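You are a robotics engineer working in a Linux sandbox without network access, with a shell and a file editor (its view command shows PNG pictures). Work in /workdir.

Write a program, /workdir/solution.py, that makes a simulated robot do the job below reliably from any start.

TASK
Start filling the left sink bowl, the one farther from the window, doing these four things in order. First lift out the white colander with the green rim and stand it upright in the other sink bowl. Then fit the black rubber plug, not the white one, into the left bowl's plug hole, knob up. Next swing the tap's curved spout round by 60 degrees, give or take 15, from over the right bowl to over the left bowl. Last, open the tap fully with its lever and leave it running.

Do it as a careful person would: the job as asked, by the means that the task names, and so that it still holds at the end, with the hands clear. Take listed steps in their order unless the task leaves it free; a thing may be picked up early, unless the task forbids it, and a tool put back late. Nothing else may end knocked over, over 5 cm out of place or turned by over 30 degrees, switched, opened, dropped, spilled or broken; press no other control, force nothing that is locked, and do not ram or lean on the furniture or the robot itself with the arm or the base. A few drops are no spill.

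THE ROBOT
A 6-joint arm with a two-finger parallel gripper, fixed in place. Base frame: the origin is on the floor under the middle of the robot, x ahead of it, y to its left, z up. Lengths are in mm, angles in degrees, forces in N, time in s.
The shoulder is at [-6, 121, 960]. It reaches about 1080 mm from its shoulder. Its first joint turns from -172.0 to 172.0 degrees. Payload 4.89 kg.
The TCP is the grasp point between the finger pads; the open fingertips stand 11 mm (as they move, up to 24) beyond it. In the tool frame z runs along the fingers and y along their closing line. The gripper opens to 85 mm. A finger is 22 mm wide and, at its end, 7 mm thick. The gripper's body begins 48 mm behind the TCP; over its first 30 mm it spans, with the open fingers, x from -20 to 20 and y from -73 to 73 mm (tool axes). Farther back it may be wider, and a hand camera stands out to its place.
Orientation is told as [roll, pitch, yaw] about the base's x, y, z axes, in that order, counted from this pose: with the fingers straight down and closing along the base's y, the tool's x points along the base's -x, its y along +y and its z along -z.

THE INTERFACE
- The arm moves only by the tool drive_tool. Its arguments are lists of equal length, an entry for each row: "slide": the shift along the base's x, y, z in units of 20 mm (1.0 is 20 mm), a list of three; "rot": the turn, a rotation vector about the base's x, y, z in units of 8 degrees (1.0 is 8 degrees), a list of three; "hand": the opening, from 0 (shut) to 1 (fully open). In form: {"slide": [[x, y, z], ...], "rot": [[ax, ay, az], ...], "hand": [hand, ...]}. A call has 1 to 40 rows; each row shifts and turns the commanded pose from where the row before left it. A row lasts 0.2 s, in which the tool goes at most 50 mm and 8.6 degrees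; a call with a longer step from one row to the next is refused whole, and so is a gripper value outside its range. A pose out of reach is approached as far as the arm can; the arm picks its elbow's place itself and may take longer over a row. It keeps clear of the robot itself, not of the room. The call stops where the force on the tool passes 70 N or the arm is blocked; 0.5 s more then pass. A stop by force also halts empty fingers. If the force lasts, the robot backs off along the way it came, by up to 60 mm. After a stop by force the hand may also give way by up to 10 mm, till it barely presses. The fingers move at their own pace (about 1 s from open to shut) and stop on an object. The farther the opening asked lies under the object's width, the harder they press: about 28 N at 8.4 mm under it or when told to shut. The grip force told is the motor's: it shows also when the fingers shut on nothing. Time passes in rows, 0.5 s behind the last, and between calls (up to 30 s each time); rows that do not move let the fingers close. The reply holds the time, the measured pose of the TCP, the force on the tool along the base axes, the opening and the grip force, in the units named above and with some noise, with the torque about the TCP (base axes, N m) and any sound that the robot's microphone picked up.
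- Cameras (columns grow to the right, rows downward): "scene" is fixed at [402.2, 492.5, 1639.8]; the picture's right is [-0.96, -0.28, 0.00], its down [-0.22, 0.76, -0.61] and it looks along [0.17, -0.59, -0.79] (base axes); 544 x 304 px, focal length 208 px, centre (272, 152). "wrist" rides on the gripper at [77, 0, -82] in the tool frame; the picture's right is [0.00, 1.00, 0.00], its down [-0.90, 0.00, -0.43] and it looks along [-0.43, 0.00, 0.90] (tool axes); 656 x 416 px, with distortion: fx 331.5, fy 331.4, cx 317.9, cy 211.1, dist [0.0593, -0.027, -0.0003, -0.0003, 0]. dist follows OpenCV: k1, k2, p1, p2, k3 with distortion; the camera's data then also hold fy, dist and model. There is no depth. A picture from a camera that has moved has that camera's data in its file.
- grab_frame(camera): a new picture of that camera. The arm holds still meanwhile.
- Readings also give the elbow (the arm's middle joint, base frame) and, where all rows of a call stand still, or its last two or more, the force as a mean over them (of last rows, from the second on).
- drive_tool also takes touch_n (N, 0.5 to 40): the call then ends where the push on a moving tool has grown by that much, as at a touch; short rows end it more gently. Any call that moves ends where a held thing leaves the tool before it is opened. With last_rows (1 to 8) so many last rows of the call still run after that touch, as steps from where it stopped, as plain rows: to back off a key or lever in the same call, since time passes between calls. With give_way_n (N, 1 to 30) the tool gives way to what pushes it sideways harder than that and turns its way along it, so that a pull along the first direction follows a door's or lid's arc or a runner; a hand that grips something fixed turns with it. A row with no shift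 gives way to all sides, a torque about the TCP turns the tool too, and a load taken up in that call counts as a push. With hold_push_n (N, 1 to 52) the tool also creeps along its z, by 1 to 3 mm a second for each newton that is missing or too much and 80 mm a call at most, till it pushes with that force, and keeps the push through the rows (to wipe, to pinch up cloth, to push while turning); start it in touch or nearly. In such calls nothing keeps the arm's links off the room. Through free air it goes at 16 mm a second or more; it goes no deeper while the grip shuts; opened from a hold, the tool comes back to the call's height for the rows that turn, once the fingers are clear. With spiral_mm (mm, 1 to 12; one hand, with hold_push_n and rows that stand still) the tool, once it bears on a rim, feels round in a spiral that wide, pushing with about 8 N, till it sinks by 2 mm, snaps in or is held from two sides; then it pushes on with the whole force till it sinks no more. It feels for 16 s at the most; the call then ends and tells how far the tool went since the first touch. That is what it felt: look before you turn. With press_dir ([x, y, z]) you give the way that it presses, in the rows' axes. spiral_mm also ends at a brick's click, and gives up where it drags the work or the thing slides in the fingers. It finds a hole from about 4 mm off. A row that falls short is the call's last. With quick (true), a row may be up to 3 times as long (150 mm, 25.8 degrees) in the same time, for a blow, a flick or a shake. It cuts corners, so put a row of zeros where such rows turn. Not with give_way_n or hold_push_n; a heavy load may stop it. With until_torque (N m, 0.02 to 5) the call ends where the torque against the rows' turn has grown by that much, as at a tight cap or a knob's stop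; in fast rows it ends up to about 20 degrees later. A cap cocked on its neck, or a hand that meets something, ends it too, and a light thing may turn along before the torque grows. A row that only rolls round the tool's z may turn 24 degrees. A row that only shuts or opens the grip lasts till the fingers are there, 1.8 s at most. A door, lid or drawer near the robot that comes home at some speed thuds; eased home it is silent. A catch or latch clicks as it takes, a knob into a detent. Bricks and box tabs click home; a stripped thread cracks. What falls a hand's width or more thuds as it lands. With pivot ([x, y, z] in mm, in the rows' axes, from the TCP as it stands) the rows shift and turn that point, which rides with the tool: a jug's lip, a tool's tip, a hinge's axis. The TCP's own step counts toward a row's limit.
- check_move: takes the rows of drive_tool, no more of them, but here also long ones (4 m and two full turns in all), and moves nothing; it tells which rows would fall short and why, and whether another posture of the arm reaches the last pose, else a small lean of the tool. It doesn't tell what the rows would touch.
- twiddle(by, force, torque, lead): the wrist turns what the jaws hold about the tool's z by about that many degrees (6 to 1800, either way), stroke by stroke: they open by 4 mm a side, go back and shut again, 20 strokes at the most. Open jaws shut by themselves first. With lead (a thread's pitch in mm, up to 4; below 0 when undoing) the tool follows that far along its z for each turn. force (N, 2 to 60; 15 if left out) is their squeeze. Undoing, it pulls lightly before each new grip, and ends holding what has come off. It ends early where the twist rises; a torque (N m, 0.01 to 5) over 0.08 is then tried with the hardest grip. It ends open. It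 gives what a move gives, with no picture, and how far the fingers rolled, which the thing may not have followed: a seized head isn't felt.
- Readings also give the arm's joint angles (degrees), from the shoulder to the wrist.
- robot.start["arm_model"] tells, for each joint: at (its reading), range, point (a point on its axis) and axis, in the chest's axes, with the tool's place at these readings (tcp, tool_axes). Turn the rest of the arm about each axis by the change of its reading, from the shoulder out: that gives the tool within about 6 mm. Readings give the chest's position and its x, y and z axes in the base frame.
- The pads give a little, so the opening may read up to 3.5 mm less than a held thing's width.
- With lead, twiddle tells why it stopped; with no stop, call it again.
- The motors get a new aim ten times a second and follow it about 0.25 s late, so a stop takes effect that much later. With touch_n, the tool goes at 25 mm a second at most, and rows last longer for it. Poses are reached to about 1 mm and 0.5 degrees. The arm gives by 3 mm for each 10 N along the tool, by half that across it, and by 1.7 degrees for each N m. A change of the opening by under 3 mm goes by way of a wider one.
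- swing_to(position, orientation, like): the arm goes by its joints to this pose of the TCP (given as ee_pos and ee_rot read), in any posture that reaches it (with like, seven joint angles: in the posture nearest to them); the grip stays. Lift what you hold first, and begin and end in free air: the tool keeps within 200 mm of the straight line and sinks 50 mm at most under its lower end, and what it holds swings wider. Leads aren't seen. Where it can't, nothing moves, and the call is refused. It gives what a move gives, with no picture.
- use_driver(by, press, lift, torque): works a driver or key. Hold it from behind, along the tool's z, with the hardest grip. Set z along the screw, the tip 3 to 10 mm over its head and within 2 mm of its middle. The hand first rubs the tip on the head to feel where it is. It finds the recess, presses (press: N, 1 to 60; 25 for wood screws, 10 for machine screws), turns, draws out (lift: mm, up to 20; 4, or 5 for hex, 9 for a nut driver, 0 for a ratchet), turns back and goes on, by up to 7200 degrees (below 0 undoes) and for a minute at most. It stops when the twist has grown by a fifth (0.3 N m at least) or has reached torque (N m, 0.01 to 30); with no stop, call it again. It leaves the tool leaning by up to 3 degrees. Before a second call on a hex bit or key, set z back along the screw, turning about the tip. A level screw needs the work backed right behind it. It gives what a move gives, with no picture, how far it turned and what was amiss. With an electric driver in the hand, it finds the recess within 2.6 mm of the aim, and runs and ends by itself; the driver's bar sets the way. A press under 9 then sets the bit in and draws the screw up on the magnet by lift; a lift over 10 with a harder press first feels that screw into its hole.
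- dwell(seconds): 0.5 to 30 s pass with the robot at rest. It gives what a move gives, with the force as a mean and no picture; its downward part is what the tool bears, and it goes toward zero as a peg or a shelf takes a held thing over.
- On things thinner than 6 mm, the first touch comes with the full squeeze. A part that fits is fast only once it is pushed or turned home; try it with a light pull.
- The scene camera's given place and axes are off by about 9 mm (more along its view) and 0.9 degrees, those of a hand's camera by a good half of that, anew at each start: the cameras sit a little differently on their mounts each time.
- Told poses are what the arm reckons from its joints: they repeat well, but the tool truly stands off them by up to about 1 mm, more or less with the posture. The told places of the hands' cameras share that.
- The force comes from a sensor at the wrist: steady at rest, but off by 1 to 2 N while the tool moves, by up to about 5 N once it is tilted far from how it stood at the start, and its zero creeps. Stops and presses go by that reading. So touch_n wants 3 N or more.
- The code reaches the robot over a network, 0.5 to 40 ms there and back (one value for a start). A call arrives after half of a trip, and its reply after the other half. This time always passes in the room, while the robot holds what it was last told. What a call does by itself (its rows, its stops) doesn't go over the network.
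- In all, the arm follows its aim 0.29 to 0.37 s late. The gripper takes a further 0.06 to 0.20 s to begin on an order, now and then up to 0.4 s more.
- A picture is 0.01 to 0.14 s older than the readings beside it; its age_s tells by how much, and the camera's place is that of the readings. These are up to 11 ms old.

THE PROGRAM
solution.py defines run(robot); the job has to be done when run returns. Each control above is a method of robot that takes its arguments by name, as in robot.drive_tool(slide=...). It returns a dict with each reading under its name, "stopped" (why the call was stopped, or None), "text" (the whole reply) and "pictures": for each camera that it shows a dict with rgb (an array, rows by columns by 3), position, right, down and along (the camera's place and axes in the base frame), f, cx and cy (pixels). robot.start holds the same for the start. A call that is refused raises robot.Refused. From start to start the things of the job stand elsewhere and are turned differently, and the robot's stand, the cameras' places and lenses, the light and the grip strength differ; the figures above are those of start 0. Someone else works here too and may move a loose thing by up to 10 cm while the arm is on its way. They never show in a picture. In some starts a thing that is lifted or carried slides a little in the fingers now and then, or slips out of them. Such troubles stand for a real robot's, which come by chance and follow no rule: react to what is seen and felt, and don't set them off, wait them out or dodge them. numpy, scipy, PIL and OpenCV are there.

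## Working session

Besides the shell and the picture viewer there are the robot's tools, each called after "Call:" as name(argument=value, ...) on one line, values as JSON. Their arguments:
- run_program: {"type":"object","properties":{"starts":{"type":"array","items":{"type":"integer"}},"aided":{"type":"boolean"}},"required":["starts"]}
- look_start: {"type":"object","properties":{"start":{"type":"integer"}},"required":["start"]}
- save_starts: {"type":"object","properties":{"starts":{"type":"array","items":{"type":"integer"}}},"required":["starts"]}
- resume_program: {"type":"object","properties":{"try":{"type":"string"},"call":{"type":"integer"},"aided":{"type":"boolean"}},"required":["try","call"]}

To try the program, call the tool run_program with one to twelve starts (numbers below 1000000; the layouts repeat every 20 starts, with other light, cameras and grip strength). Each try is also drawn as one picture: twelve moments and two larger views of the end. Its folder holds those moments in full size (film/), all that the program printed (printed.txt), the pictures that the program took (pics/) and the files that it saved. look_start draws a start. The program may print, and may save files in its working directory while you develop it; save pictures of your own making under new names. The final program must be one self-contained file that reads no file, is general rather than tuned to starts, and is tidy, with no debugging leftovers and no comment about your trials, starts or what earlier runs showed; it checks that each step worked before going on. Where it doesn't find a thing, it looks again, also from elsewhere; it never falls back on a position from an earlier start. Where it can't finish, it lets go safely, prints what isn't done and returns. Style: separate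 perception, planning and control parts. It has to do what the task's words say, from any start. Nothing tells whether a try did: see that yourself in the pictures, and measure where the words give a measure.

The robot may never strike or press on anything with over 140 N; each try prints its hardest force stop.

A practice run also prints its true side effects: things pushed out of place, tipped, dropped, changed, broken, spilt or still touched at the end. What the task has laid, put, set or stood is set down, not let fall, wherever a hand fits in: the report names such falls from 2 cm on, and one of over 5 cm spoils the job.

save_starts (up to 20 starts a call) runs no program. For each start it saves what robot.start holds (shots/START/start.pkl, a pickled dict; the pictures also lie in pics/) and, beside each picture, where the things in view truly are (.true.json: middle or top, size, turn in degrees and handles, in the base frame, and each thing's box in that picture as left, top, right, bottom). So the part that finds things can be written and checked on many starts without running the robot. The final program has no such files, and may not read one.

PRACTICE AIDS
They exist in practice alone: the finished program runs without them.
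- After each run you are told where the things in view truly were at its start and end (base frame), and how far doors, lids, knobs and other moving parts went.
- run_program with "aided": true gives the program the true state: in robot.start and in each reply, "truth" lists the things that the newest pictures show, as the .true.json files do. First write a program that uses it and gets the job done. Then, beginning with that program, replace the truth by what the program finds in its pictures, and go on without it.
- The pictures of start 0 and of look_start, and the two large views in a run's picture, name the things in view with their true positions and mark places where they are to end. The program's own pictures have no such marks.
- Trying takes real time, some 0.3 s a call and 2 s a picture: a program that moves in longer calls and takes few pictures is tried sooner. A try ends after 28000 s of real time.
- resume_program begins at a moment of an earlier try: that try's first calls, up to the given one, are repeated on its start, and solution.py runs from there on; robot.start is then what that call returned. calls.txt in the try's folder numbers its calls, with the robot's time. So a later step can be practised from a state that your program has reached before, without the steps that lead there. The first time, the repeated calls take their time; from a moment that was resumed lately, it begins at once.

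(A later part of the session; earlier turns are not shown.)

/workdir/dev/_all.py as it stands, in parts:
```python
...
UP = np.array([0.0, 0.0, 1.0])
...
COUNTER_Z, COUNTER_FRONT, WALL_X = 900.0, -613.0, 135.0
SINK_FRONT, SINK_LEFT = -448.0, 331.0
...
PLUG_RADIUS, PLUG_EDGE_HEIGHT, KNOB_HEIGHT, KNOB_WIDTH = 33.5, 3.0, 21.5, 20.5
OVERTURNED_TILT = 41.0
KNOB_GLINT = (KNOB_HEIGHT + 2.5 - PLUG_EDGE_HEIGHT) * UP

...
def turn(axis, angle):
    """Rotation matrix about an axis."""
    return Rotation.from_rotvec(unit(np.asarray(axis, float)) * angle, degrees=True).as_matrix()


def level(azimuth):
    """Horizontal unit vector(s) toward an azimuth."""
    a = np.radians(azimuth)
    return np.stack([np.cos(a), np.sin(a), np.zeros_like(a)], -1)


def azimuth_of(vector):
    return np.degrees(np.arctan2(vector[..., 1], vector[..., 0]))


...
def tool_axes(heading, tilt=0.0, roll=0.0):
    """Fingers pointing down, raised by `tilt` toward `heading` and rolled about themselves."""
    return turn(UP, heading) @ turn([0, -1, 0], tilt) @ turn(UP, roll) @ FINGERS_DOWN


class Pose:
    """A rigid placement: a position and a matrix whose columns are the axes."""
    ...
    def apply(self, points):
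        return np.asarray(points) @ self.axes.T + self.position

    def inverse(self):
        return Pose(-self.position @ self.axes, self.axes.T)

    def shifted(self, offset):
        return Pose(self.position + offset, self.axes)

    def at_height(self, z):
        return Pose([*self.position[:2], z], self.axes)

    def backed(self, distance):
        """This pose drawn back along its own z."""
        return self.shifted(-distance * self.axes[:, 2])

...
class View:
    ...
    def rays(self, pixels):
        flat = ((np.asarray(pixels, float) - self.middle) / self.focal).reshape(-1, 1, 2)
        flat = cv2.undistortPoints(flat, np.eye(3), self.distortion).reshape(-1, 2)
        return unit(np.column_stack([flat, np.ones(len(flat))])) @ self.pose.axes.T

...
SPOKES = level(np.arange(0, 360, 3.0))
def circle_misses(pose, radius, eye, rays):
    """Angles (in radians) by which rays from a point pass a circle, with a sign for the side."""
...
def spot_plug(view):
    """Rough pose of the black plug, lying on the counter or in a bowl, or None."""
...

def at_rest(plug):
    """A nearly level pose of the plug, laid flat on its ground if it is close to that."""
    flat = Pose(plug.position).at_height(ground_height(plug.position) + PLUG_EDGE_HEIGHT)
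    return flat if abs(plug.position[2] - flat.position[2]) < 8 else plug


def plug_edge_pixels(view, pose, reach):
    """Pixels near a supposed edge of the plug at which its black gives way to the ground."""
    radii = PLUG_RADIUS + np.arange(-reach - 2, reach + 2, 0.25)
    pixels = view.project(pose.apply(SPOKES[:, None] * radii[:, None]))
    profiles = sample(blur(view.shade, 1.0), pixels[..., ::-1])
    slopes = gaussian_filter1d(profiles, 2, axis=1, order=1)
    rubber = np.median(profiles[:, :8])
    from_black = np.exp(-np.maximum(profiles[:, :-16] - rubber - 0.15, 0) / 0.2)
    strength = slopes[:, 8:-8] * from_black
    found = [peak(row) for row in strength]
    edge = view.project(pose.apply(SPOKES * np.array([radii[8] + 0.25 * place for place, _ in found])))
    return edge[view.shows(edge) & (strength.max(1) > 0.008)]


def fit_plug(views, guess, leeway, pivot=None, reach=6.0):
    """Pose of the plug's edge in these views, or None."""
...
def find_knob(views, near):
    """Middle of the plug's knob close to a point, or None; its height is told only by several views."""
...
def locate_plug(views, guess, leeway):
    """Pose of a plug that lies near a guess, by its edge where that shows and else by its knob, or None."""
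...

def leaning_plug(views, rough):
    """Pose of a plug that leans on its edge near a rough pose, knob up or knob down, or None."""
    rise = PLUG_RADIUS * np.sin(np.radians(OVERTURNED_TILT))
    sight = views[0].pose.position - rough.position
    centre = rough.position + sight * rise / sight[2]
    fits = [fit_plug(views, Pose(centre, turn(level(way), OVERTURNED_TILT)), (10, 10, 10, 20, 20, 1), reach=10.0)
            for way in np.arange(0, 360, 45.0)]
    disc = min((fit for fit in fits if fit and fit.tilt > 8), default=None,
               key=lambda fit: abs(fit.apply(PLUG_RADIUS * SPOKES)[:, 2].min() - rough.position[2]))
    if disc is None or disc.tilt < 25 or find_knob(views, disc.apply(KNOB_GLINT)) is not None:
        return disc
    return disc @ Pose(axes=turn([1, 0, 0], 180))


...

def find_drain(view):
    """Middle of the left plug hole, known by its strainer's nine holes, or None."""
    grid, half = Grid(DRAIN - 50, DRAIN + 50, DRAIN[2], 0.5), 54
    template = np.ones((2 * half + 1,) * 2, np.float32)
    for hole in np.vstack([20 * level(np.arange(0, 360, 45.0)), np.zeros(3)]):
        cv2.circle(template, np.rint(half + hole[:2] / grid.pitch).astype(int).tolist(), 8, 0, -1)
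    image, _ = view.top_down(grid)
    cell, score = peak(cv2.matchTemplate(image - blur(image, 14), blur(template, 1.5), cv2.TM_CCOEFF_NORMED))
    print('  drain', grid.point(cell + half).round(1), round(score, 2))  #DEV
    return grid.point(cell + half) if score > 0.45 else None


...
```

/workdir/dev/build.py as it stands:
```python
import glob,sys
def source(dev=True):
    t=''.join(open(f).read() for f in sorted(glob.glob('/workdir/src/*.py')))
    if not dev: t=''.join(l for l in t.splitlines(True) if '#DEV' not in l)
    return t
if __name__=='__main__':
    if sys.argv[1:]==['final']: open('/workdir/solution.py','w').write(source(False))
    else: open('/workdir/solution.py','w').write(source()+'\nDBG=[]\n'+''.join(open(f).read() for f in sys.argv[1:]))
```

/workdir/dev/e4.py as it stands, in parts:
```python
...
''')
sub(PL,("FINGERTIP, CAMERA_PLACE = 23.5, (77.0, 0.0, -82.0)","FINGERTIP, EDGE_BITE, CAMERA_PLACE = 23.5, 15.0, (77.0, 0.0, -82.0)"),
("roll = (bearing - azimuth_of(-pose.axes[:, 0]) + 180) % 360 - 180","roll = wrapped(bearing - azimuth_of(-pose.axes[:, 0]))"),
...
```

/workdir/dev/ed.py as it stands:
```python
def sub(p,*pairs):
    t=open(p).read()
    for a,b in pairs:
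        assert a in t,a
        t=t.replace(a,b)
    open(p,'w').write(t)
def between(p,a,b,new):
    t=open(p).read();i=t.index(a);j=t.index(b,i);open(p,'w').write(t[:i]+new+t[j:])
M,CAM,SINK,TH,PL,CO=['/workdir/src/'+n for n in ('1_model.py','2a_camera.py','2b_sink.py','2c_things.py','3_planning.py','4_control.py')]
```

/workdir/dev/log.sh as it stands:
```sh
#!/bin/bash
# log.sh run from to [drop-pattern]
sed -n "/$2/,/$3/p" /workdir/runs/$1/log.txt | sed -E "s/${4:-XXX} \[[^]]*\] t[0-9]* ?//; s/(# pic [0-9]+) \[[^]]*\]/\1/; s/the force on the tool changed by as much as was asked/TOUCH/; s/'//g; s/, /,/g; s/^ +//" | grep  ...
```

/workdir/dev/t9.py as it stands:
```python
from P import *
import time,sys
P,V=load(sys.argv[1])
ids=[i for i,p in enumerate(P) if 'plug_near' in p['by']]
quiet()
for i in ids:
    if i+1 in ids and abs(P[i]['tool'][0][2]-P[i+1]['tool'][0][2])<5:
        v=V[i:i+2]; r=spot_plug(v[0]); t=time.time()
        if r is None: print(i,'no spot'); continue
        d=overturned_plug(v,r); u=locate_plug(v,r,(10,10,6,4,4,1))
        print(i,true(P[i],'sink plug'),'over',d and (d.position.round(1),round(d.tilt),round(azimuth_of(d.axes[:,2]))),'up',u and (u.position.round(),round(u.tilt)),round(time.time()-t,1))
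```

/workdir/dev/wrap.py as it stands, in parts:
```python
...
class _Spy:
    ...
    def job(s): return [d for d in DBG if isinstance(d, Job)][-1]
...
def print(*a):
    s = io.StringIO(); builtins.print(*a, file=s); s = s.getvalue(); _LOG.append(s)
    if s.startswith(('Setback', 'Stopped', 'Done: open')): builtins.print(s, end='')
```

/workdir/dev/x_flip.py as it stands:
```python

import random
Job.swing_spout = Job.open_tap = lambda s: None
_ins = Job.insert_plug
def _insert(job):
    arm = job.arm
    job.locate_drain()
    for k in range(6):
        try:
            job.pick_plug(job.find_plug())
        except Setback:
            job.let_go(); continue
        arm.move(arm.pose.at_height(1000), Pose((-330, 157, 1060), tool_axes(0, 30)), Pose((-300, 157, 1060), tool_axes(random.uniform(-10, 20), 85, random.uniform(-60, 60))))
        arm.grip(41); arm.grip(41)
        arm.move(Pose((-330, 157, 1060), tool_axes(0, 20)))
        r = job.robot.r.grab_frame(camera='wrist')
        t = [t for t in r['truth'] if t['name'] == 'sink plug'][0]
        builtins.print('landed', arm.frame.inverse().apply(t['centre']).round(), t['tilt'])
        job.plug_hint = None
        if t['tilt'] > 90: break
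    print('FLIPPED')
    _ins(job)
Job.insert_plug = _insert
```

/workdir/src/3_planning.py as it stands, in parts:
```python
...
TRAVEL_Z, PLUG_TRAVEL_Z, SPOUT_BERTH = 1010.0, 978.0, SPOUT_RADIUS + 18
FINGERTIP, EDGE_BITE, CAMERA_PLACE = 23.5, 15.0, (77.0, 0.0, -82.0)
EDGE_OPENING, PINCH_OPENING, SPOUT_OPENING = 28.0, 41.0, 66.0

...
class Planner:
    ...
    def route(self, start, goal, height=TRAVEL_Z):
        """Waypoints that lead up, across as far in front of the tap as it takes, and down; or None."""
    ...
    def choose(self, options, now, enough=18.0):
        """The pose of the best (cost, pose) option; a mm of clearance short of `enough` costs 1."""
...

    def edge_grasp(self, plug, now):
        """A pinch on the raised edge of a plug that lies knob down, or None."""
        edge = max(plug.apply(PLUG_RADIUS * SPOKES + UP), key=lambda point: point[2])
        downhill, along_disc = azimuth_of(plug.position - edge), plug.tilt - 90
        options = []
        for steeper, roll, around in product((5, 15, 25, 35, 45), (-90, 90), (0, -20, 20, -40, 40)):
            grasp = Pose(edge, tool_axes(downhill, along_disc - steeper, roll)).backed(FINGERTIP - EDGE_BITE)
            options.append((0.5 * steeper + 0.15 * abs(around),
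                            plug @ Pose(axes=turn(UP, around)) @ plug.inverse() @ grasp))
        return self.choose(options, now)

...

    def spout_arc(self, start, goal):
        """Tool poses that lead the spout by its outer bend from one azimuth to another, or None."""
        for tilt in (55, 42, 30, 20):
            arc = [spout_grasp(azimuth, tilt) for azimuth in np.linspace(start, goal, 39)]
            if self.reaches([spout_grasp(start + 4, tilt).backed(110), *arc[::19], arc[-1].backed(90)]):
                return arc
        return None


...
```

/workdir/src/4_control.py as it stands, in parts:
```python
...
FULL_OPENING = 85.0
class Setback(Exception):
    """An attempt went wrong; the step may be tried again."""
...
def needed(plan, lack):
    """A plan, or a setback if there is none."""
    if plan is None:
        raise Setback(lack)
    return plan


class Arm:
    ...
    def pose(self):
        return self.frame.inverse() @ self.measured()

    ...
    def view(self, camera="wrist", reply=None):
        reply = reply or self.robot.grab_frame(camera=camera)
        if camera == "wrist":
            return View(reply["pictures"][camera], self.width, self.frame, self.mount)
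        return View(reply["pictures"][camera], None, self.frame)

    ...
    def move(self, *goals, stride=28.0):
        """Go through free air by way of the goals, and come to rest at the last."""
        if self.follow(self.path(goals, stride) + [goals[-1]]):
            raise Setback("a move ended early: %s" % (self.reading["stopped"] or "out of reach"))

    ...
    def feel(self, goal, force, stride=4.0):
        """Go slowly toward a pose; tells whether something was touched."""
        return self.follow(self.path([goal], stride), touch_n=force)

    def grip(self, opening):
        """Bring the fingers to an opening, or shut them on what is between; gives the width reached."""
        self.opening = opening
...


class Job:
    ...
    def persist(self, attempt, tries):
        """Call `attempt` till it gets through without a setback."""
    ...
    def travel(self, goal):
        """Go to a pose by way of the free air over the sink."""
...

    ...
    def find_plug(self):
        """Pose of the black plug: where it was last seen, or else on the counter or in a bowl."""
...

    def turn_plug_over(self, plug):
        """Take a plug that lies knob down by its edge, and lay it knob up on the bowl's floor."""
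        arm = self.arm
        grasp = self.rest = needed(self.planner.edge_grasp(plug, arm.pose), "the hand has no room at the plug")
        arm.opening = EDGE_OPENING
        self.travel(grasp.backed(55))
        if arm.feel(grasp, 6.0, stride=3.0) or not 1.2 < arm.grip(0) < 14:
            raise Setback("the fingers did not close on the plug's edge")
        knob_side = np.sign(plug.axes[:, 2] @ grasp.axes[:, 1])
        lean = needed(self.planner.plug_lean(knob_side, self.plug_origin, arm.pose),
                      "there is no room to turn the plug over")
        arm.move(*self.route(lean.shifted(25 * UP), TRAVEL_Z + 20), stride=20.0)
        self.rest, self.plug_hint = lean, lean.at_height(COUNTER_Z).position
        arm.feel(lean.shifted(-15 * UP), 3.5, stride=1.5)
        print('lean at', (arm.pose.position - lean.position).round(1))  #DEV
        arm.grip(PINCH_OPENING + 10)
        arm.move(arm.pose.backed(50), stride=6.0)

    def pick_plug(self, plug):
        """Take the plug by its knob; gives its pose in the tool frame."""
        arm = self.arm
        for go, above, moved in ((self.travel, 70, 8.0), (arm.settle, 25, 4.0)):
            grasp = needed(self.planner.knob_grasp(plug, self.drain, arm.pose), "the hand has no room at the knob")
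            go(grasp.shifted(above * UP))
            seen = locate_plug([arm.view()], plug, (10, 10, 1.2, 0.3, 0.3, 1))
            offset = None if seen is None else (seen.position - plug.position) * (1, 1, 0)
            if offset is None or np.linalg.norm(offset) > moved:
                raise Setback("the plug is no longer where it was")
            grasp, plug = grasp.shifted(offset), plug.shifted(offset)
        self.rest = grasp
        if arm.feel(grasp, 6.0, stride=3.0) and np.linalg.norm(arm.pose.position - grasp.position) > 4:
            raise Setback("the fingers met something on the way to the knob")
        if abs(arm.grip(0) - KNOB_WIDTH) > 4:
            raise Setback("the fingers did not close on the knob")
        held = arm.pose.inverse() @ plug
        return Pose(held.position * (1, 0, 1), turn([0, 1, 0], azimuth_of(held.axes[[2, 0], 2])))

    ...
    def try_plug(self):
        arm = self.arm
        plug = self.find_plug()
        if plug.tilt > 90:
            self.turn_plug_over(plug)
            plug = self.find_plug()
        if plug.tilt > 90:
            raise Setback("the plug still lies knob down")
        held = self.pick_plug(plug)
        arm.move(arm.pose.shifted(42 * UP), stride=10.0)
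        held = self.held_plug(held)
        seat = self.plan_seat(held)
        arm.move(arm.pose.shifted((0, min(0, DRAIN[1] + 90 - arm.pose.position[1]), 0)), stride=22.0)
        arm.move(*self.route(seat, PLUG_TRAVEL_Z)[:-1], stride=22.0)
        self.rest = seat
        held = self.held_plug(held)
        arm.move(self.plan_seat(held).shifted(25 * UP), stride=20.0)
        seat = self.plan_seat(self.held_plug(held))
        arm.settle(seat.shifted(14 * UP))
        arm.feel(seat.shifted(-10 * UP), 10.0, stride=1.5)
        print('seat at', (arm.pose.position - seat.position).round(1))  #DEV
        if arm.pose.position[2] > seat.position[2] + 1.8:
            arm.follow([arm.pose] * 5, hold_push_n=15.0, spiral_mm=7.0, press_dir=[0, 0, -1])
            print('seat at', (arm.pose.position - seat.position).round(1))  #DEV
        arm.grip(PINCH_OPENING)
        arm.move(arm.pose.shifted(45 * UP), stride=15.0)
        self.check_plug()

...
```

```bash
cd /workdir; dev/log.sh 025_start0 "FLIPPED" "hand has no room" nder | grep -B4 -E "^Setback" | grep -v "^route\|^spot\|^plug\|^knob" | cut -c1-170 | head -24; echo; tail -14 runs/025_start4/log.txt | sed -E 's/nder \[[^]]*\] t[0-9]* //' | cut -c1-210
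```

```text
> t288 n33  [-98.8,118.5,846.9] F [-0.5,0.2,0.3] w 27.8 el 49.3 plug [-65,64,772] t140 
> t292 n19 {touch_n: 6.0} [-85.4,86.8,802.6] F [-0.6,0.0,-1.2] w 27.8 el 52.3 plug [-63,63,772] t140 
> t294 n3  [-86.0,88.1,804.5] F [-3.2,3.3,2.4] w 14.4 el 52.5 plug [-57,64,773] t155 HELD[9,17,45] 
Setback: the fingers did not close on the plugs edge
--
> t322 n23  [-77.1,110.6,852.5] F [-0.3,1.1,0.1] w 28.1 el 60.4 plug [-59,63,770] t174 
> t326 n19 {touch_n: 6.0} [-56.7,84.9,810.2] F [-1.6,1.9,2.2] w 28.1 el 59.6 plug [-59,63,769] t174 
> t328 n3  [-56.4,84.0,808.3] F [-0.6,0.6,-0.3] w 0.0 el 59.7 plug [-58,63,770] t174 HELD[-6,18,39] 
Setback: the fingers did not close on the plugs edge
--
chosen -24.0
> t361 n40  [-81.2,84.6,833.0] F [-0.1,-0.9,-1.6] w 0.0 el 57.9 plug [-64,59,772] t140 HELD[11,-11,66] stopped in row 4: the held thing left the tool
Setback: a move ended early: stopped in row 4: the held thing left the tool; the commanded pose is now the measured one
--
chosen inf
Setback: the hand has no room at the plug

    > t141 n2  [-127.9, 98.5, 815.7] F [0.4, 0.3, -0.1] w 40.9 el 62.1 plug [-124, 96, 768] t0 
    # pic 30 ['_insert', 'pick_plug'] plug [-124, 96, 768] t0
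  plug [-126.9   96.3  760.4] 0.4 1.0 [90]
    > t143 n9 {'touch_n': 6.0} [-128.4, 98.4, 791.0] F [0.2, 0.1, 0.5] w 40.3 el 62.9 plug [-124, 96, 768] t0 
    > t145 n3  [-128.4, 98.5, 791.0] F [0.4, 0.0, 0.5] w 20.8 el 62.9 plug [-125, 95, 769] t0 HELD[-1, 0, 23] 
    > t151 n25  [-302.7, 157.8, 1063.9] F [-2.6, 1.1, -0.2] w 20.8 el 119.0 plug [-280, 164, 1063] t73 HELD[-2, 0, 24] the forearm leant on something, up to 31 N | stops so far: 1 | stopped in row 25: the arm w
Stopped: a move ended early: stopped in row 25: the arm was blocked (forearm on something outside); the commanded pose is now the measured one. Not done: fit the black plug; swing the spout over the left bowl; 
    > t160 n40 {'touch_n': 6.0} [-152.2, 105.2, 1062.5] F [-0.2, 0.5, -0.5] w 20.8 el 60.2 plug [-144, 101, 1041] t10 HELD[-1, 0, 23] the forearm leant on something, up to 11 N | stops so far: 1
    > t162 n6 {'touch_n': 6.0} [-128.7, 97.7, 1062.2] F [0.0, 0.1, -0.8] w 20.8 el 39.4 plug [-124, 94, 1039] t0 HELD[-2, 1, 24] stops so far: 1
    > t170 n40 {'touch_n': 4.0} [-128.6, 97.8, 902.4] F [0.4, 0.2, -0.4] w 20.8 el 57.9 plug [-124, 94, 879] t0 HELD[-2, 1, 24] stops so far: 1
    > t177 n32 {'touch_n': 4.0} [-129.0, 97.6, 791.4] F [0.5, -0.2, 0.8] w 20.8 el 62.9 plug [-124, 94, 768] t0 HELD[-2, 1, 24] stops so far: 1 | stopped in row 30: the force on the tool changed by as much as w
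    > t179 n3  [-129.0, 97.6, 791.5] F [0.1, 0.2, 0.0] w 51.2 el 62.9 plug [-124, 94, 768] t0 stops so far: 1
    > t182 n11 {'touch_n': 20.0} [-135.5, 103.8, 840.5] F [0.1, 0.4, -0.2] w 51.2 el 62.5 plug [-124, 94, 768] t0 stops so far: 1
cpu 6
```

View /workdir/runs/025_start4/film.png

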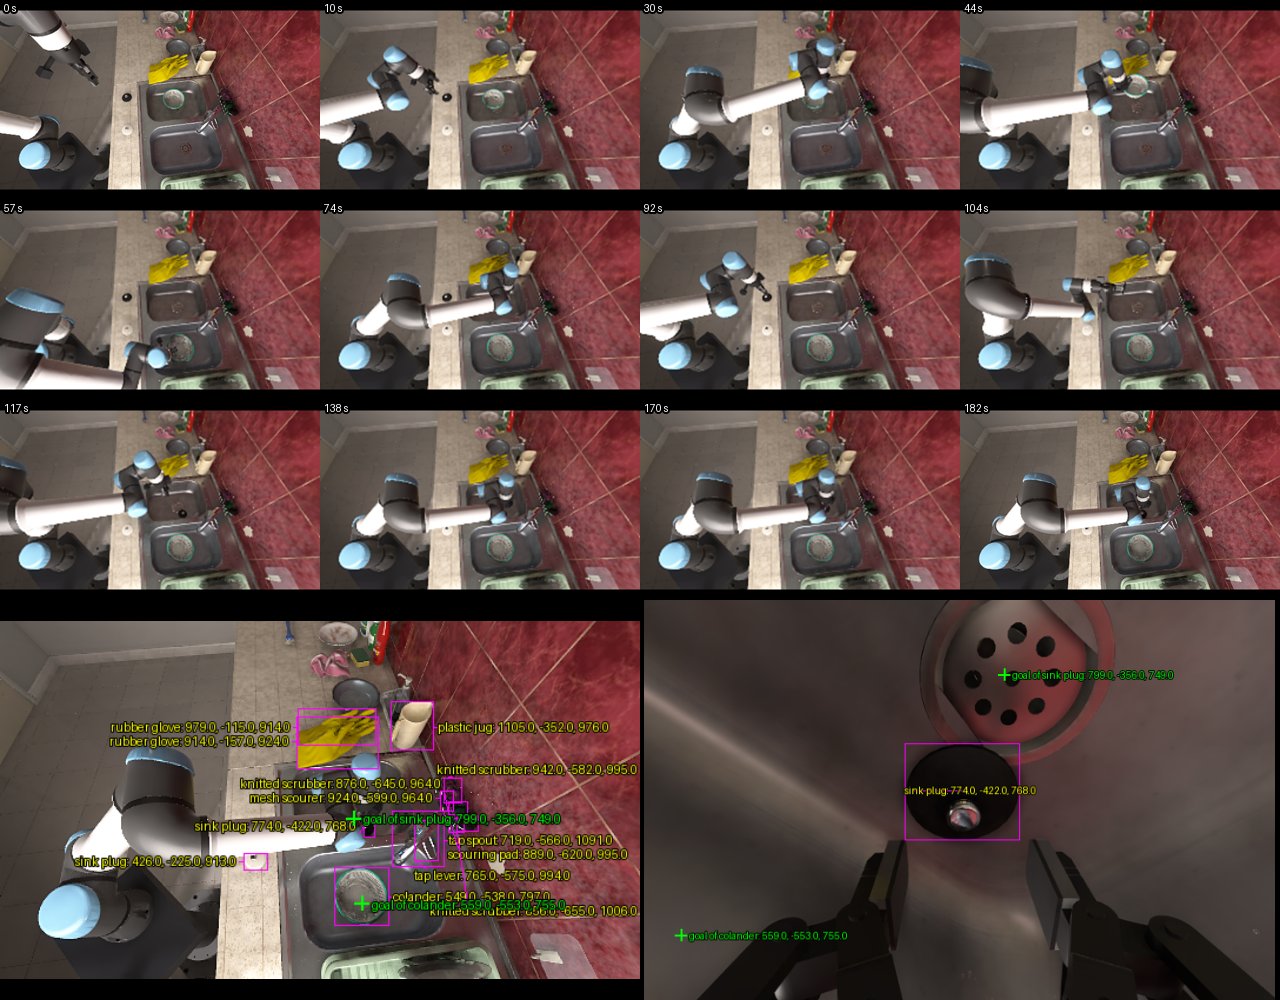

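```bash
cd /workdir; python3 - <<'EOF'
t=open('dev/x_flip.py').read()
i=t.index("        arm.move(arm.pose.at_height(1000)");j=t.index("        arm.move(Pose((-330, 157, 1060), tool_axes(0, 20)))")
t=t[:i]+'''        x = random.uniform(-395, -280); builtins.print('x', round(x), end=' ')
        arm.move(arm.pose.at_height(978), Pose((x, random.uniform(120, 210), 978), arm.pose.axes))
        arm.grip(26); arm.grip(41)
'''+t[j:]
open('dev/x_flip.py','w').write(t.replace('range(6)','range(8)'))
EOF
python3 dev/build.py dev/wrap.py dev/x_flip.py
```

```text
(no output)
```

Call:
run_program(starts=[0,4,9], aided=true)

```text
start 0: the program ran to its end; ended at 497 s after 418 calls; force stops 0; side effects: plug left was dropped, not set down; picture: runs/026_start0/film.png
truly, at the start (base frame, mm): colander middle [724.0, 350.0, 797.0], turned -90.0 degrees; right sink bowl top [737.0, 54.0, 755.0], turned -90.0 degrees; sink plug middle [365.0, 303.0, 913.0], turned -128.0 degrees; left plug hole top [767.0, 363.0, 749.0], turned -90.0 degrees; tap spout middle [859.0, 158.0, 1091.0], turned to 62.0 degrees (shut 0.0, open 62.0); tap lever middle [898.0, 185.0, 994.0], turned to -0.0 degrees (shut 0.0, open 28.0)
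truly, at the end (base frame, mm): colander middle [724.0, 59.0, 797.0], turned 61.0 degrees; right sink bowl top [737.0, 54.0, 755.0], turned -90.0 degrees; sink plug middle [873.0, 399.0, 772.0], turned 128.0 degrees; left plug hole top [767.0, 363.0, 749.0], turned -90.0 degrees; tap spout middle [859.0, 158.0, 1091.0], turned to 62.0 degrees (shut 0.0, open 62.0); tap lever middle [898.0, 185.0, 994.0], turned to -0.0 degrees (shut 0.0, open 28.0); mesh scourer middle [1027.0, 280.0, 964.0]; knitted scrubber middle [1027.0, 304.0, 995.0]; scouring pad middle [1017.0, 240.0, 995.0]; rubber glove middle [707.0, 585.0, 924.0]; plastic jug middle [980.0, 582.0, 976.0], turned -156.0 degrees; knitted scrubber middle [1025.0, 213.0, 964.0]; knitted scrubber middle [1018.0, 192.0, 1006.0]; sink caddy middle [992.0, 728.0, 926.0], turned -90.0 degrees
truly, parts that move: tap spout turns from 0 (shut) to 62 (open) degrees: 62 at the start, 62 to 62 on the way, 62 at the end; tap lever turns from 0 (shut) to 28 (open) degrees: -0 at the start, -0 to -0 on the way, -0 at the end
Setback: the colander is no longer where it was
x -296 landed [-294.  186.  768.] 0
x -370 landed [-101.  188.  768.] 0
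x -356 landed [-63. 203. 772.] 140
Setback: the fingers did not close on the plug's edge
Setback: the fingers did not close on the plug's edge
Setback: the fingers did not close on the plug's edge
Setback: the fingers did not close on the plug's edge
Setback: the fingers did not close on the plug's edge
Setback: the fingers did not close on the plug's edge
Setback: the fingers did not close on the plug's edge
Setback: the fingers did not close on the plug's edge
Stopped: the fingers did not close on the plug's edge. Not done: fit the black plug; swing the spout over the left bowl; open the tap.

start 4: the program ran to its end; ended at 396 s after 338 calls; force stops 0; side effects: plug left was dropped, not set down; picture: runs/026_start4/film.png
truly, at the start (base frame, mm): colander middle [806.0, -308.0, 797.0], turned 18.0 degrees; right sink bowl top [559.0, -553.0, 755.0], turned -135.0 degrees; sink plug middle [579.0, -66.0, 913.0], turned 71.0 degrees; left plug hole top [799.0, -356.0, 749.0], turned -135.0 degrees; tap spout middle [719.0, -566.0, 1091.0], turned to 62.0 degrees (shut 0.0, open 62.0); tap lever middle [765.0, -575.0, 994.0], turned to -0.0 degrees (shut 0.0, open 28.0); sink plug middle [426.0, -225.0, 913.0], turned -135.0 degrees
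truly, at the end (base frame, mm): colander middle [547.0, -542.0, 797.0], turned 14.0 degrees; right sink bowl top [559.0, -553.0, 755.0], turned -135.0 degrees; sink plug middle [759.0, -324.0, 768.0], turned -20.0 degrees; left plug hole top [799.0, -356.0, 749.0], turned -135.0 degrees; tap spout middle [719.0, -566.0, 1091.0], turned to 62.0 degrees (shut 0.0, open 62.0); tap lever middle [765.0, -575.0, 994.0], turned to -0.0 degrees (shut 0.0, open 28.0); rubber glove middle [914.0, -157.0, 924.0]; rubber glove middle [979.0, -115.0, 914.0]; sink plug middle [426.0, -225.0, 913.0], turned -135.0 degrees; mesh scourer middle [924.0, -599.0, 964.0]; knitted scrubber middle [942.0, -582.0, 995.0]; scouring pad middle [889.0, -620.0, 995.0]; knitted scrubber middle [876.0, -645.0, 964.0]; plastic jug middle [1105.0, -352.0, 976.0], turned 159.0 degrees; knitted scrubber middle [856.0, -655.0, 1006.0]
truly, parts that move: tap spout turns from 0 (shut) to 62 (open) degrees: 62 at the start, 62 to 62 on the way, 62 at the end; tap lever turns from 0 (shut) to 28 (open) degrees: -0 at the start, -0 to -0 on the way, -0 at the end; disinfectant pump slides from 0 (shut) to 9 (open) mm: -0 at the start, -0 to -0 on the way, -0 at the end
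x -379 landed [-125.  100.  768.] 0
x -344 landed [-204.  152.  768.] 180
Setback: the fingers did not close on the knob
Setback: the fingers did not close on the knob
Setback: the fingers did not close on the knob
Setback: the fingers did not close on the knob
Setback: the fingers did not close on the knob
Setback: the fingers did not close on the knob
Setback: the fingers did not close on the knob
Setback: the fingers did not close on the knob
Stopped: the fingers did not close on the knob. Not done: fit the black plug; swing the spout over the left bowl; open the tap.

start 9: the program ran to its end; ended at 191 s after 173 calls; force stops 0; side effects: plug left was dropped, not set down; picture: runs/026_start9/film.png
truly, at the start (base frame, mm): colander middle [733.0, 490.0, 797.0], turned -56.0 degrees; right sink bowl top [687.0, 154.0, 755.0], turned -90.0 degrees; sink plug middle [296.0, 457.0, 913.0], turned 157.0 degrees; left plug hole top [717.0, 463.0, 749.0], turned -90.0 degrees; tap spout middle [809.0, 258.0, 1091.0], turned to 62.0 degrees (shut 0.0, open 62.0); tap lever middle [848.0, 285.0, 994.0], turned to -0.0 degrees (shut 0.0, open 28.0); sink plug middle [360.0, 119.0, 913.0], turned -90.0 degrees
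truly, at the end (base frame, mm): colander middle [672.0, 155.0, 797.0], turned -54.0 degrees; right sink bowl top [687.0, 154.0, 755.0], turned -90.0 degrees; sink plug middle [724.0, 484.0, 762.0], turned 51.0 degrees; left plug hole top [717.0, 463.0, 749.0], turned -90.0 degrees; tap spout middle [809.0, 258.0, 1091.0], turned to 62.0 degrees (shut 0.0, open 62.0); tap lever middle [848.0, 285.0, 994.0], turned to -0.0 degrees (shut 0.0, open 28.0); rubber glove middle [657.0, 685.0, 924.0]; small sponge middle [976.0, 430.0, 964.0]; mesh scourer middle [977.0, 380.0, 964.0]; knitted scrubber middle [978.0, 404.0, 995.0]; rubber glove middle [673.0, 761.0, 914.0]; plastic jug middle [930.0, 682.0, 976.0], turned -156.0 degrees; scouring pad middle [967.0, 340.0, 995.0]; knitted scrubber middle [975.0, 313.0, 964.0]; knitted scrubber middle [968.0, 292.0, 1006.0]; hand disinfectant bottle middle [934.0, 807.0, 981.0], turned -94.0 degrees
truly, parts that move: tap spout turns from 0 (shut) to 62 (open) degrees: 62 at the start, 62 to 62 on the way, 62 at the end; tap lever turns from 0 (shut) to 28 (open) degrees: -0 at the start, -0 to -0 on the way, -0 at the end; disinfectant pump slides from 0 (shut) to 9 (open) mm: -0 at the start, -0 to -0 on the way, -0 at the end
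x -314 landed [-312.  153.  768.] 0
x -330 landed [-145.  177.  762.] 180
Stopped: the left plug hole is not to be seen. Not done: fit the black plug; swing the spout over the left bowl; open the tap.
```

```bash
cd /workdir/dev; cat > e5.py <<'EOF'
from ed import *
between(TH,"def at_rest(","def plug_edge_pixels","")
between(TH,"def leaning_plug(","def find_drain(view):",'''def tumbled_plug(views, rough):
    """Pose of a plug near a rough pose that leans on its edge or lies on its knob, or None."""
    def misfit(disc):
        return sum(np.abs(circle_misses(disc, PLUG_RADIUS, view.pose.position,
                                        view.rays(plug_edge_pixels(view, disc, 4.0)))).mean() for view in views)

    sight = views[0].pose.position - rough.position
    centre = rough.position + sight * KNOB_HEIGHT / sight[2]
    guesses = [Pose(centre)] + [Pose(centre, turn(level(way), 40)) for way in np.arange(0, 360, 45.0)]
    fits = [fit_plug(views, guess, (10, 10, 10, 20, 20, 1), reach=10.0) for guess in guesses]
    disc = min(filter(None, fits), key=misfit, default=None)
    if disc is None or find_knob(views, disc.apply(KNOB_GLINT)) is not None:
        return disc
    return disc @ Pose(axes=turn([1, 0, 0], 180))


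def measure_plug(views, rough):
    """Pose of a plug that lies near a rough pose, whichever way up, or None."""
    rough = spot_plug(views[0]) or rough
    plug = locate_plug(views, rough, (10, 10, 6, 4, 4, 1))
    if plug is not None and plug.tilt < 8 and abs(plug.position[2] - rough.position[2]) < 9:
        return Pose(plug.position).at_height(rough.position[2])
    return tumbled_plug(views, rough) or plug


''')
sub(M,("OVERTURNED_TILT = 41.0\n",""))
between(PL,"    def edge_grasp(","    def spout_arc(",'''    def disc_grasp(self, plug, now):
        """A grip across a plug that lies knob down, from as far round on the knob's side as fits, or None."""
        knob = plug.axes[:, 2]
        headings = range(0, 360, 20) if plug.tilt > 168 else azimuth_of(knob) + np.array([0, 180])
        options = []
        for heading, tilt in product(headings, range(-60, 61, 5)):
            grasp = Pose(plug.apply(UP), tool_axes(heading, tilt)).backed(7)
            options.append((0.5 * np.degrees(np.arcsin(0.999 * knob @ grasp.axes[:, 2])), grasp))
        return self.choose(options, now)

    def plug_rest(self, held, place, now):
        """The tool pose that rests a plug held across its disc on the counter, or None.

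        Its knob side is uppermost if the grip allows that; otherwise it stays knob down for a new grip.
        """
        options = []
        for heading, tilt in product(range(0, 360, 20), range(-60, 61, 5)):
            axes = tool_axes(heading, tilt) @ held.axes
            body = np.vstack([PLUG_RADIUS * SPOKES, 10 * SPOKES + (KNOB_HEIGHT + 3) * UP]) @ axes.T
            plug = Pose((SINK_FRONT - 60, place[1], COUNTER_Z - body[:, 2].min()), axes)
            toward_room = max(0, axes[0, 2])
            options.append((0.5 * (plug.tilt if plug.tilt < 72 else 270 - plug.tilt) + 4 * toward_room,
                            plug @ held.inverse()))
        return self.choose(options, now)

''')
sub(PL,("FINGERTIP, EDGE_BITE, CAMERA_PLACE = 23.5, 15.0, ","FINGERTIP, CAMERA_PLACE = 23.5, "),("EDGE_OPENING, PINCH_OPENING, SPOUT_OPENING = 28.0, ","PINCH_OPENING, SPOUT_OPENING = "),
('''            toward_room = max(0, axes[0, 2])
            options.append((0.5 * (plug.tilt if plug.tilt < 72 else 270 - plug.tilt) + 4 * toward_room,
                            plug @ held.inverse()))
''','''            options.append((0.5 * (plug.tilt if plug.tilt < 72 else 270 - plug.tilt), plug @ held.inverse()))
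'''))
between(CO,"    def turn_plug_over(","    def pick_plug(",'''    def turn_plug(self, plug):
        """Take a plug that lies knob down across its disc, turn it as far as it goes, and lay it on the counter."""
        arm = self.arm
        grasp = self.rest = needed(self.planner.disc_grasp(plug, arm.pose), "the hand has no room at the plug")
        self.travel(grasp.backed(55))
        arm.grip(FULL_OPENING)
        if arm.feel(grasp, 6.0, stride=3.0) or abs(arm.grip(0) - 2 * PLUG_RADIUS) > 8:
            raise Setback("the fingers did not close across the plug")
        rest = needed(self.planner.plug_rest(arm.pose.inverse() @ plug, self.plug_origin, arm.pose),
                      "there is no room to turn the plug over")
        print('Setback? turn', round(plug.tilt), '->', round((rest @ arm.pose.inverse() @ plug).tilt))  #DEV
        arm.move(*self.route(rest.shifted(25 * UP)), stride=20.0)
        self.rest, self.plug_hint = rest, rest.at_height(COUNTER_Z).position
        arm.feel(rest.shifted(-15 * UP), 3.5, stride=1.5)
        print('rest at', (arm.pose.position - rest.position).round(1))  #DEV
        arm.grip(FULL_OPENING)
        arm.move(arm.pose.backed(50), stride=10.0)

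''')
sub(CO,('''        if plug.tilt > 90:
            self.turn_plug_over(plug)
            plug = self.find_plug()
        if plug.tilt > 90:
            raise Setback("the plug still lies knob down")
''','''        if plug.tilt > 90:
            self.turn_plug(plug)
            raise Setback("the plug lay knob down")
'''))
EOF
python3 e5.py; sed -i 's/d=overturned_plug(v,r); u=locate_plug(v,r,(10,10,6,4,4,1))/d=measure_plug(v,r); u=None/' t9.py; for r in 017_start0 026_start0 026_start4 025_start0; do python3 t9.py $r | sed -E 's/array//g; s/ +/ /g; s/up None//' | awk 'NR<=7'; done
cd ..; python3 - <<'EOF'
t=open('dev/x_flip.py').read()
t=t.replace("    _ins(job)","    job.persist(job.try_plug, 8)").replace("random.uniform(-395, -280)","random.uniform(-365, -325)")
open('dev/x_flip.py','w').write(t)
EOF
python3 dev/build.py dev/wrap.py dev/x_flip.py
```

```text
20 (([-557.25, 97.19, 913. ]), 0) over (([-556.4, 96.7, 903. ]), 0, 0)  0.3
29 (([-266.22, 115.78, 772. ]), 139) over (([-267.8, 121.9, 781.8]), 142, -73)  1.2
33 (([-266.22, 115.78, 772. ]), 139) over (([-267.8, 121.9, 782.1]), 142, -73)  1.2
40 (([-266.22, 115.78, 772. ]), 139) over (([-267.7, 121.8, 781.7]), 142, -72)  1.2
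45 (([-266.22, 115.78, 772. ]), 139) over (([-267.7, 122. , 781.6]), 142, -72)  1.3
50 (([-266.22, 115.78, 772. ]), 139) over (([-267.9, 122. , 781.4]), 142, -72)  1.3
55 (([-266.22, 115.78, 772. ]), 139) over (([-267.6, 122.1, 781.8]), 142, -73)  1.3
23 (([-556.55, 96.17, 913. ]), 0) over (([-555.9, 95.8, 903. ]), 0, 0)  0.3
30 (([-293.68, 185.56, 768. ]), 0) over None  1.5
34 (([-293.68, 185.56, 768. ]), 0) over (([-293.6, 185.4, 758. ]), 0, 0)  0.3
40 (([-100.68, 187.84, 768. ]), 0) over (([-101. , 187.5, 758. ]), 0, 0)  0.3
47 (([-62.7, 202.9, 772. ]), 140) over (([-66.8, 209.9, 781.8]), 140, -63)  1.3
50 (([-61.7, 199.9, 772. ]), 140) over (([-64.9, 206.2, 781.8]), 140, -62)  1.3
53 (([-58.69, 194.91, 772. ]), 140) over (([-61.5, 201.3, 781.7]), 140, -65)  1.3
20 (([-514.26, 205.61, 913. ]), 0) over (([-515.6, 205.7, 903. ]), 0, 0)  0.3
27 (([-124.81, 100.09, 768. ]), 0) over (([-127.1, 99.6, 758. ]), 0, 0)  0.3
35 (([-204.27, 152.02, 768. ]), 180) over (([-205.7, 152. , 781.6]), 177, 25)  1.1
40 (([-204.27, 152.02, 768. ]), 180) over (([-206.2, 152.1, 781.9]), 177, 27)  1.1
45 (([-204.27, 152.02, 768. ]), 180) over (([-205.8, 152.4, 781.7]), 178, 6)  1.2
50 (([-204.27, 152.02, 768. ]), 180) over (([-205.8, 152.2, 781.6]), 177, 16)  1.1
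55 (([-204.27, 152.02, 768. ]), 180) over (([-205.8, 152.3, 781.8]), 178, 11)  1.0
20 (([-557.23, 97.23, 913. ]), 0) over (([-556.5, 97. , 903. ]), 0, 0)  0.3
25 (([-509.07, 148.08, 913. ]), 0) over (([-508.8, 147.9, 903. ]), 0, 0)  0.3
31 (([-137.94, 190.96, 768. ]), 0) over (([-137.5, 191.2, 758. ]), 0, 0)  0.4
37 (([-154.28, 79.01, 768. ]), 0) over (([-154.1, 79.3, 758. ]), 0, 0)  0.3
44 (([-263.99, 176.34, 768. ]), 0) over (([-263.7, 175.7, 758. ]), 0, 0)  0.3
51 (([-65.33, 63.74, 772. ]), 140) over (([-67. , 60.4, 782.1]), 141, -177)  1.4
52 (([-65.33, 63.74, 772. ]), 140) over (([-65.8, 60.6, 782.3]), 138, -177)  1.5
```

Call:
run_program(starts=[4,9], aided=true)

```text
start 4: the program ran to its end; ended at 319 s after 306 calls; force stops 0; side effects: plug left was dropped, not set down; picture: runs/027_start4/film.png
truly, at the start (base frame, mm): colander middle [806.0, -308.0, 797.0], turned 18.0 degrees; right sink bowl top [559.0, -553.0, 755.0], turned -135.0 degrees; sink plug middle [579.0, -66.0, 913.0], turned 71.0 degrees; left plug hole top [799.0, -356.0, 749.0], turned -135.0 degrees; tap spout middle [719.0, -566.0, 1091.0], turned to 62.0 degrees (shut 0.0, open 62.0); tap lever middle [765.0, -575.0, 994.0], turned to -0.0 degrees (shut 0.0, open 28.0); sink plug middle [426.0, -225.0, 913.0], turned -135.0 degrees
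truly, at the end (base frame, mm): colander middle [549.0, -542.0, 797.0], turned 25.0 degrees; right sink bowl top [559.0, -553.0, 755.0], turned -135.0 degrees; sink plug middle [865.0, -472.0, 772.0], turned 69.0 degrees; left plug hole top [799.0, -356.0, 749.0], turned -135.0 degrees; tap spout middle [719.0, -566.0, 1091.0], turned to 62.0 degrees (shut 0.0, open 62.0); tap lever middle [765.0, -575.0, 994.0], turned to -0.0 degrees (shut 0.0, open 28.0); mesh scourer middle [924.0, -599.0, 964.0]; knitted scrubber middle [942.0, -582.0, 995.0]; scouring pad middle [889.0, -620.0, 995.0]; knitted scrubber middle [876.0, -645.0, 964.0]; knitted scrubber middle [856.0, -655.0, 1006.0]; rubber glove middle [914.0, -157.0, 924.0]; plastic jug middle [1105.0, -352.0, 976.0], turned 159.0 degrees; rubber glove middle [979.0, -115.0, 914.0]; hand disinfectant bottle middle [1196.0, -266.0, 981.0], turned -139.0 degrees
truly, parts that move: tap spout turns from 0 (shut) to 62 (open) degrees: 62 at the start, 62 to 62 on the way, 62 at the end; tap lever turns from 0 (shut) to 28 (open) degrees: -0 at the start, -0 to -0 on the way, -0 at the end; disinfectant pump slides from 0 (shut) to 9 (open) mm: -0 at the start, -0 to -0 on the way, -0 at the end
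Setback: the colander is no longer where it was
x -351 landed [-106.  211.  768.] 0
x -342 landed [-25. 123. 772.] 140
Setback: the hand has no room at the plug
Setback: the hand has no room at the plug
Setback: the hand has no room at the plug
Setback: the hand has no room at the plug
Setback: the hand has no room at the plug
Setback: the hand has no room at the plug
Setback: the hand has no room at the plug
Setback: the hand has no room at the plug
Stopped: the hand has no room at the plug. Not done: fit the black plug; swing the spout over the left bowl; open the tap.

start 9: the program ran to its end; ended at 380 s after 317 calls; force stops 0; side effects: plug left was dropped, not set down; picture: runs/027_start9/film.png
truly, at the start (base frame, mm): colander middle [733.0, 490.0, 797.0], turned -56.0 degrees; right sink bowl top [687.0, 154.0, 755.0], turned -90.0 degrees; sink plug middle [296.0, 457.0, 913.0], turned 157.0 degrees; left plug hole top [717.0, 463.0, 749.0], turned -90.0 degrees; tap spout middle [809.0, 258.0, 1091.0], turned to 62.0 degrees (shut 0.0, open 62.0); tap lever middle [848.0, 285.0, 994.0], turned to -0.0 degrees (shut 0.0, open 28.0); sink plug middle [360.0, 119.0, 913.0], turned -90.0 degrees
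truly, at the end (base frame, mm): colander middle [672.0, 156.0, 797.0], turned -54.0 degrees; sink plug middle [717.0, 464.0, 763.0], turned 90.0 degrees; left plug hole top [717.0, 463.0, 749.0], turned -90.0 degrees; tap spout middle [809.0, 258.0, 1091.0], turned to 62.0 degrees (shut 0.0, open 62.0); tap lever middle [848.0, 285.0, 994.0], turned to -0.0 degrees (shut 0.0, open 28.0); rubber glove middle [657.0, 685.0, 924.0]; small sponge middle [976.0, 430.0, 964.0]; mesh scourer middle [977.0, 380.0, 964.0]; knitted scrubber middle [978.0, 404.0, 995.0]; scouring pad middle [967.0, 340.0, 995.0]; knitted scrubber middle [975.0, 313.0, 964.0]; rubber glove middle [673.0, 761.0, 914.0]; knitted scrubber middle [968.0, 292.0, 1006.0]; plastic jug middle [930.0, 682.0, 976.0], turned -156.0 degrees; hand disinfectant bottle middle [934.0, 807.0, 981.0], turned -94.0 degrees
truly, parts that move: tap spout turns from 0 (shut) to 62 (open) degrees: 62 at the start, 62 to 62 on the way, 62 at the end; tap lever turns from 0 (shut) to 28 (open) degrees: -0 at the start, -0 to -0 on the way, -0 at the end; disinfectant pump slides from 0 (shut) to 9 (open) mm: -0 at the start, -0 to -0 on the way, -0 at the end
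x -356 landed [-259.  190.  768.] 0
x -350 landed [-301.  146.  768.] 0
x -336 landed [-227.  150.  772.] 140
Setback? turn 142 -> 177
Setback: a move ended early: stopped in row 6: the held thing left the tool; the commanded pose is now the measured one
Setback? turn 141 -> 46
Setback: the plug lay knob down
Done: open the tap
```

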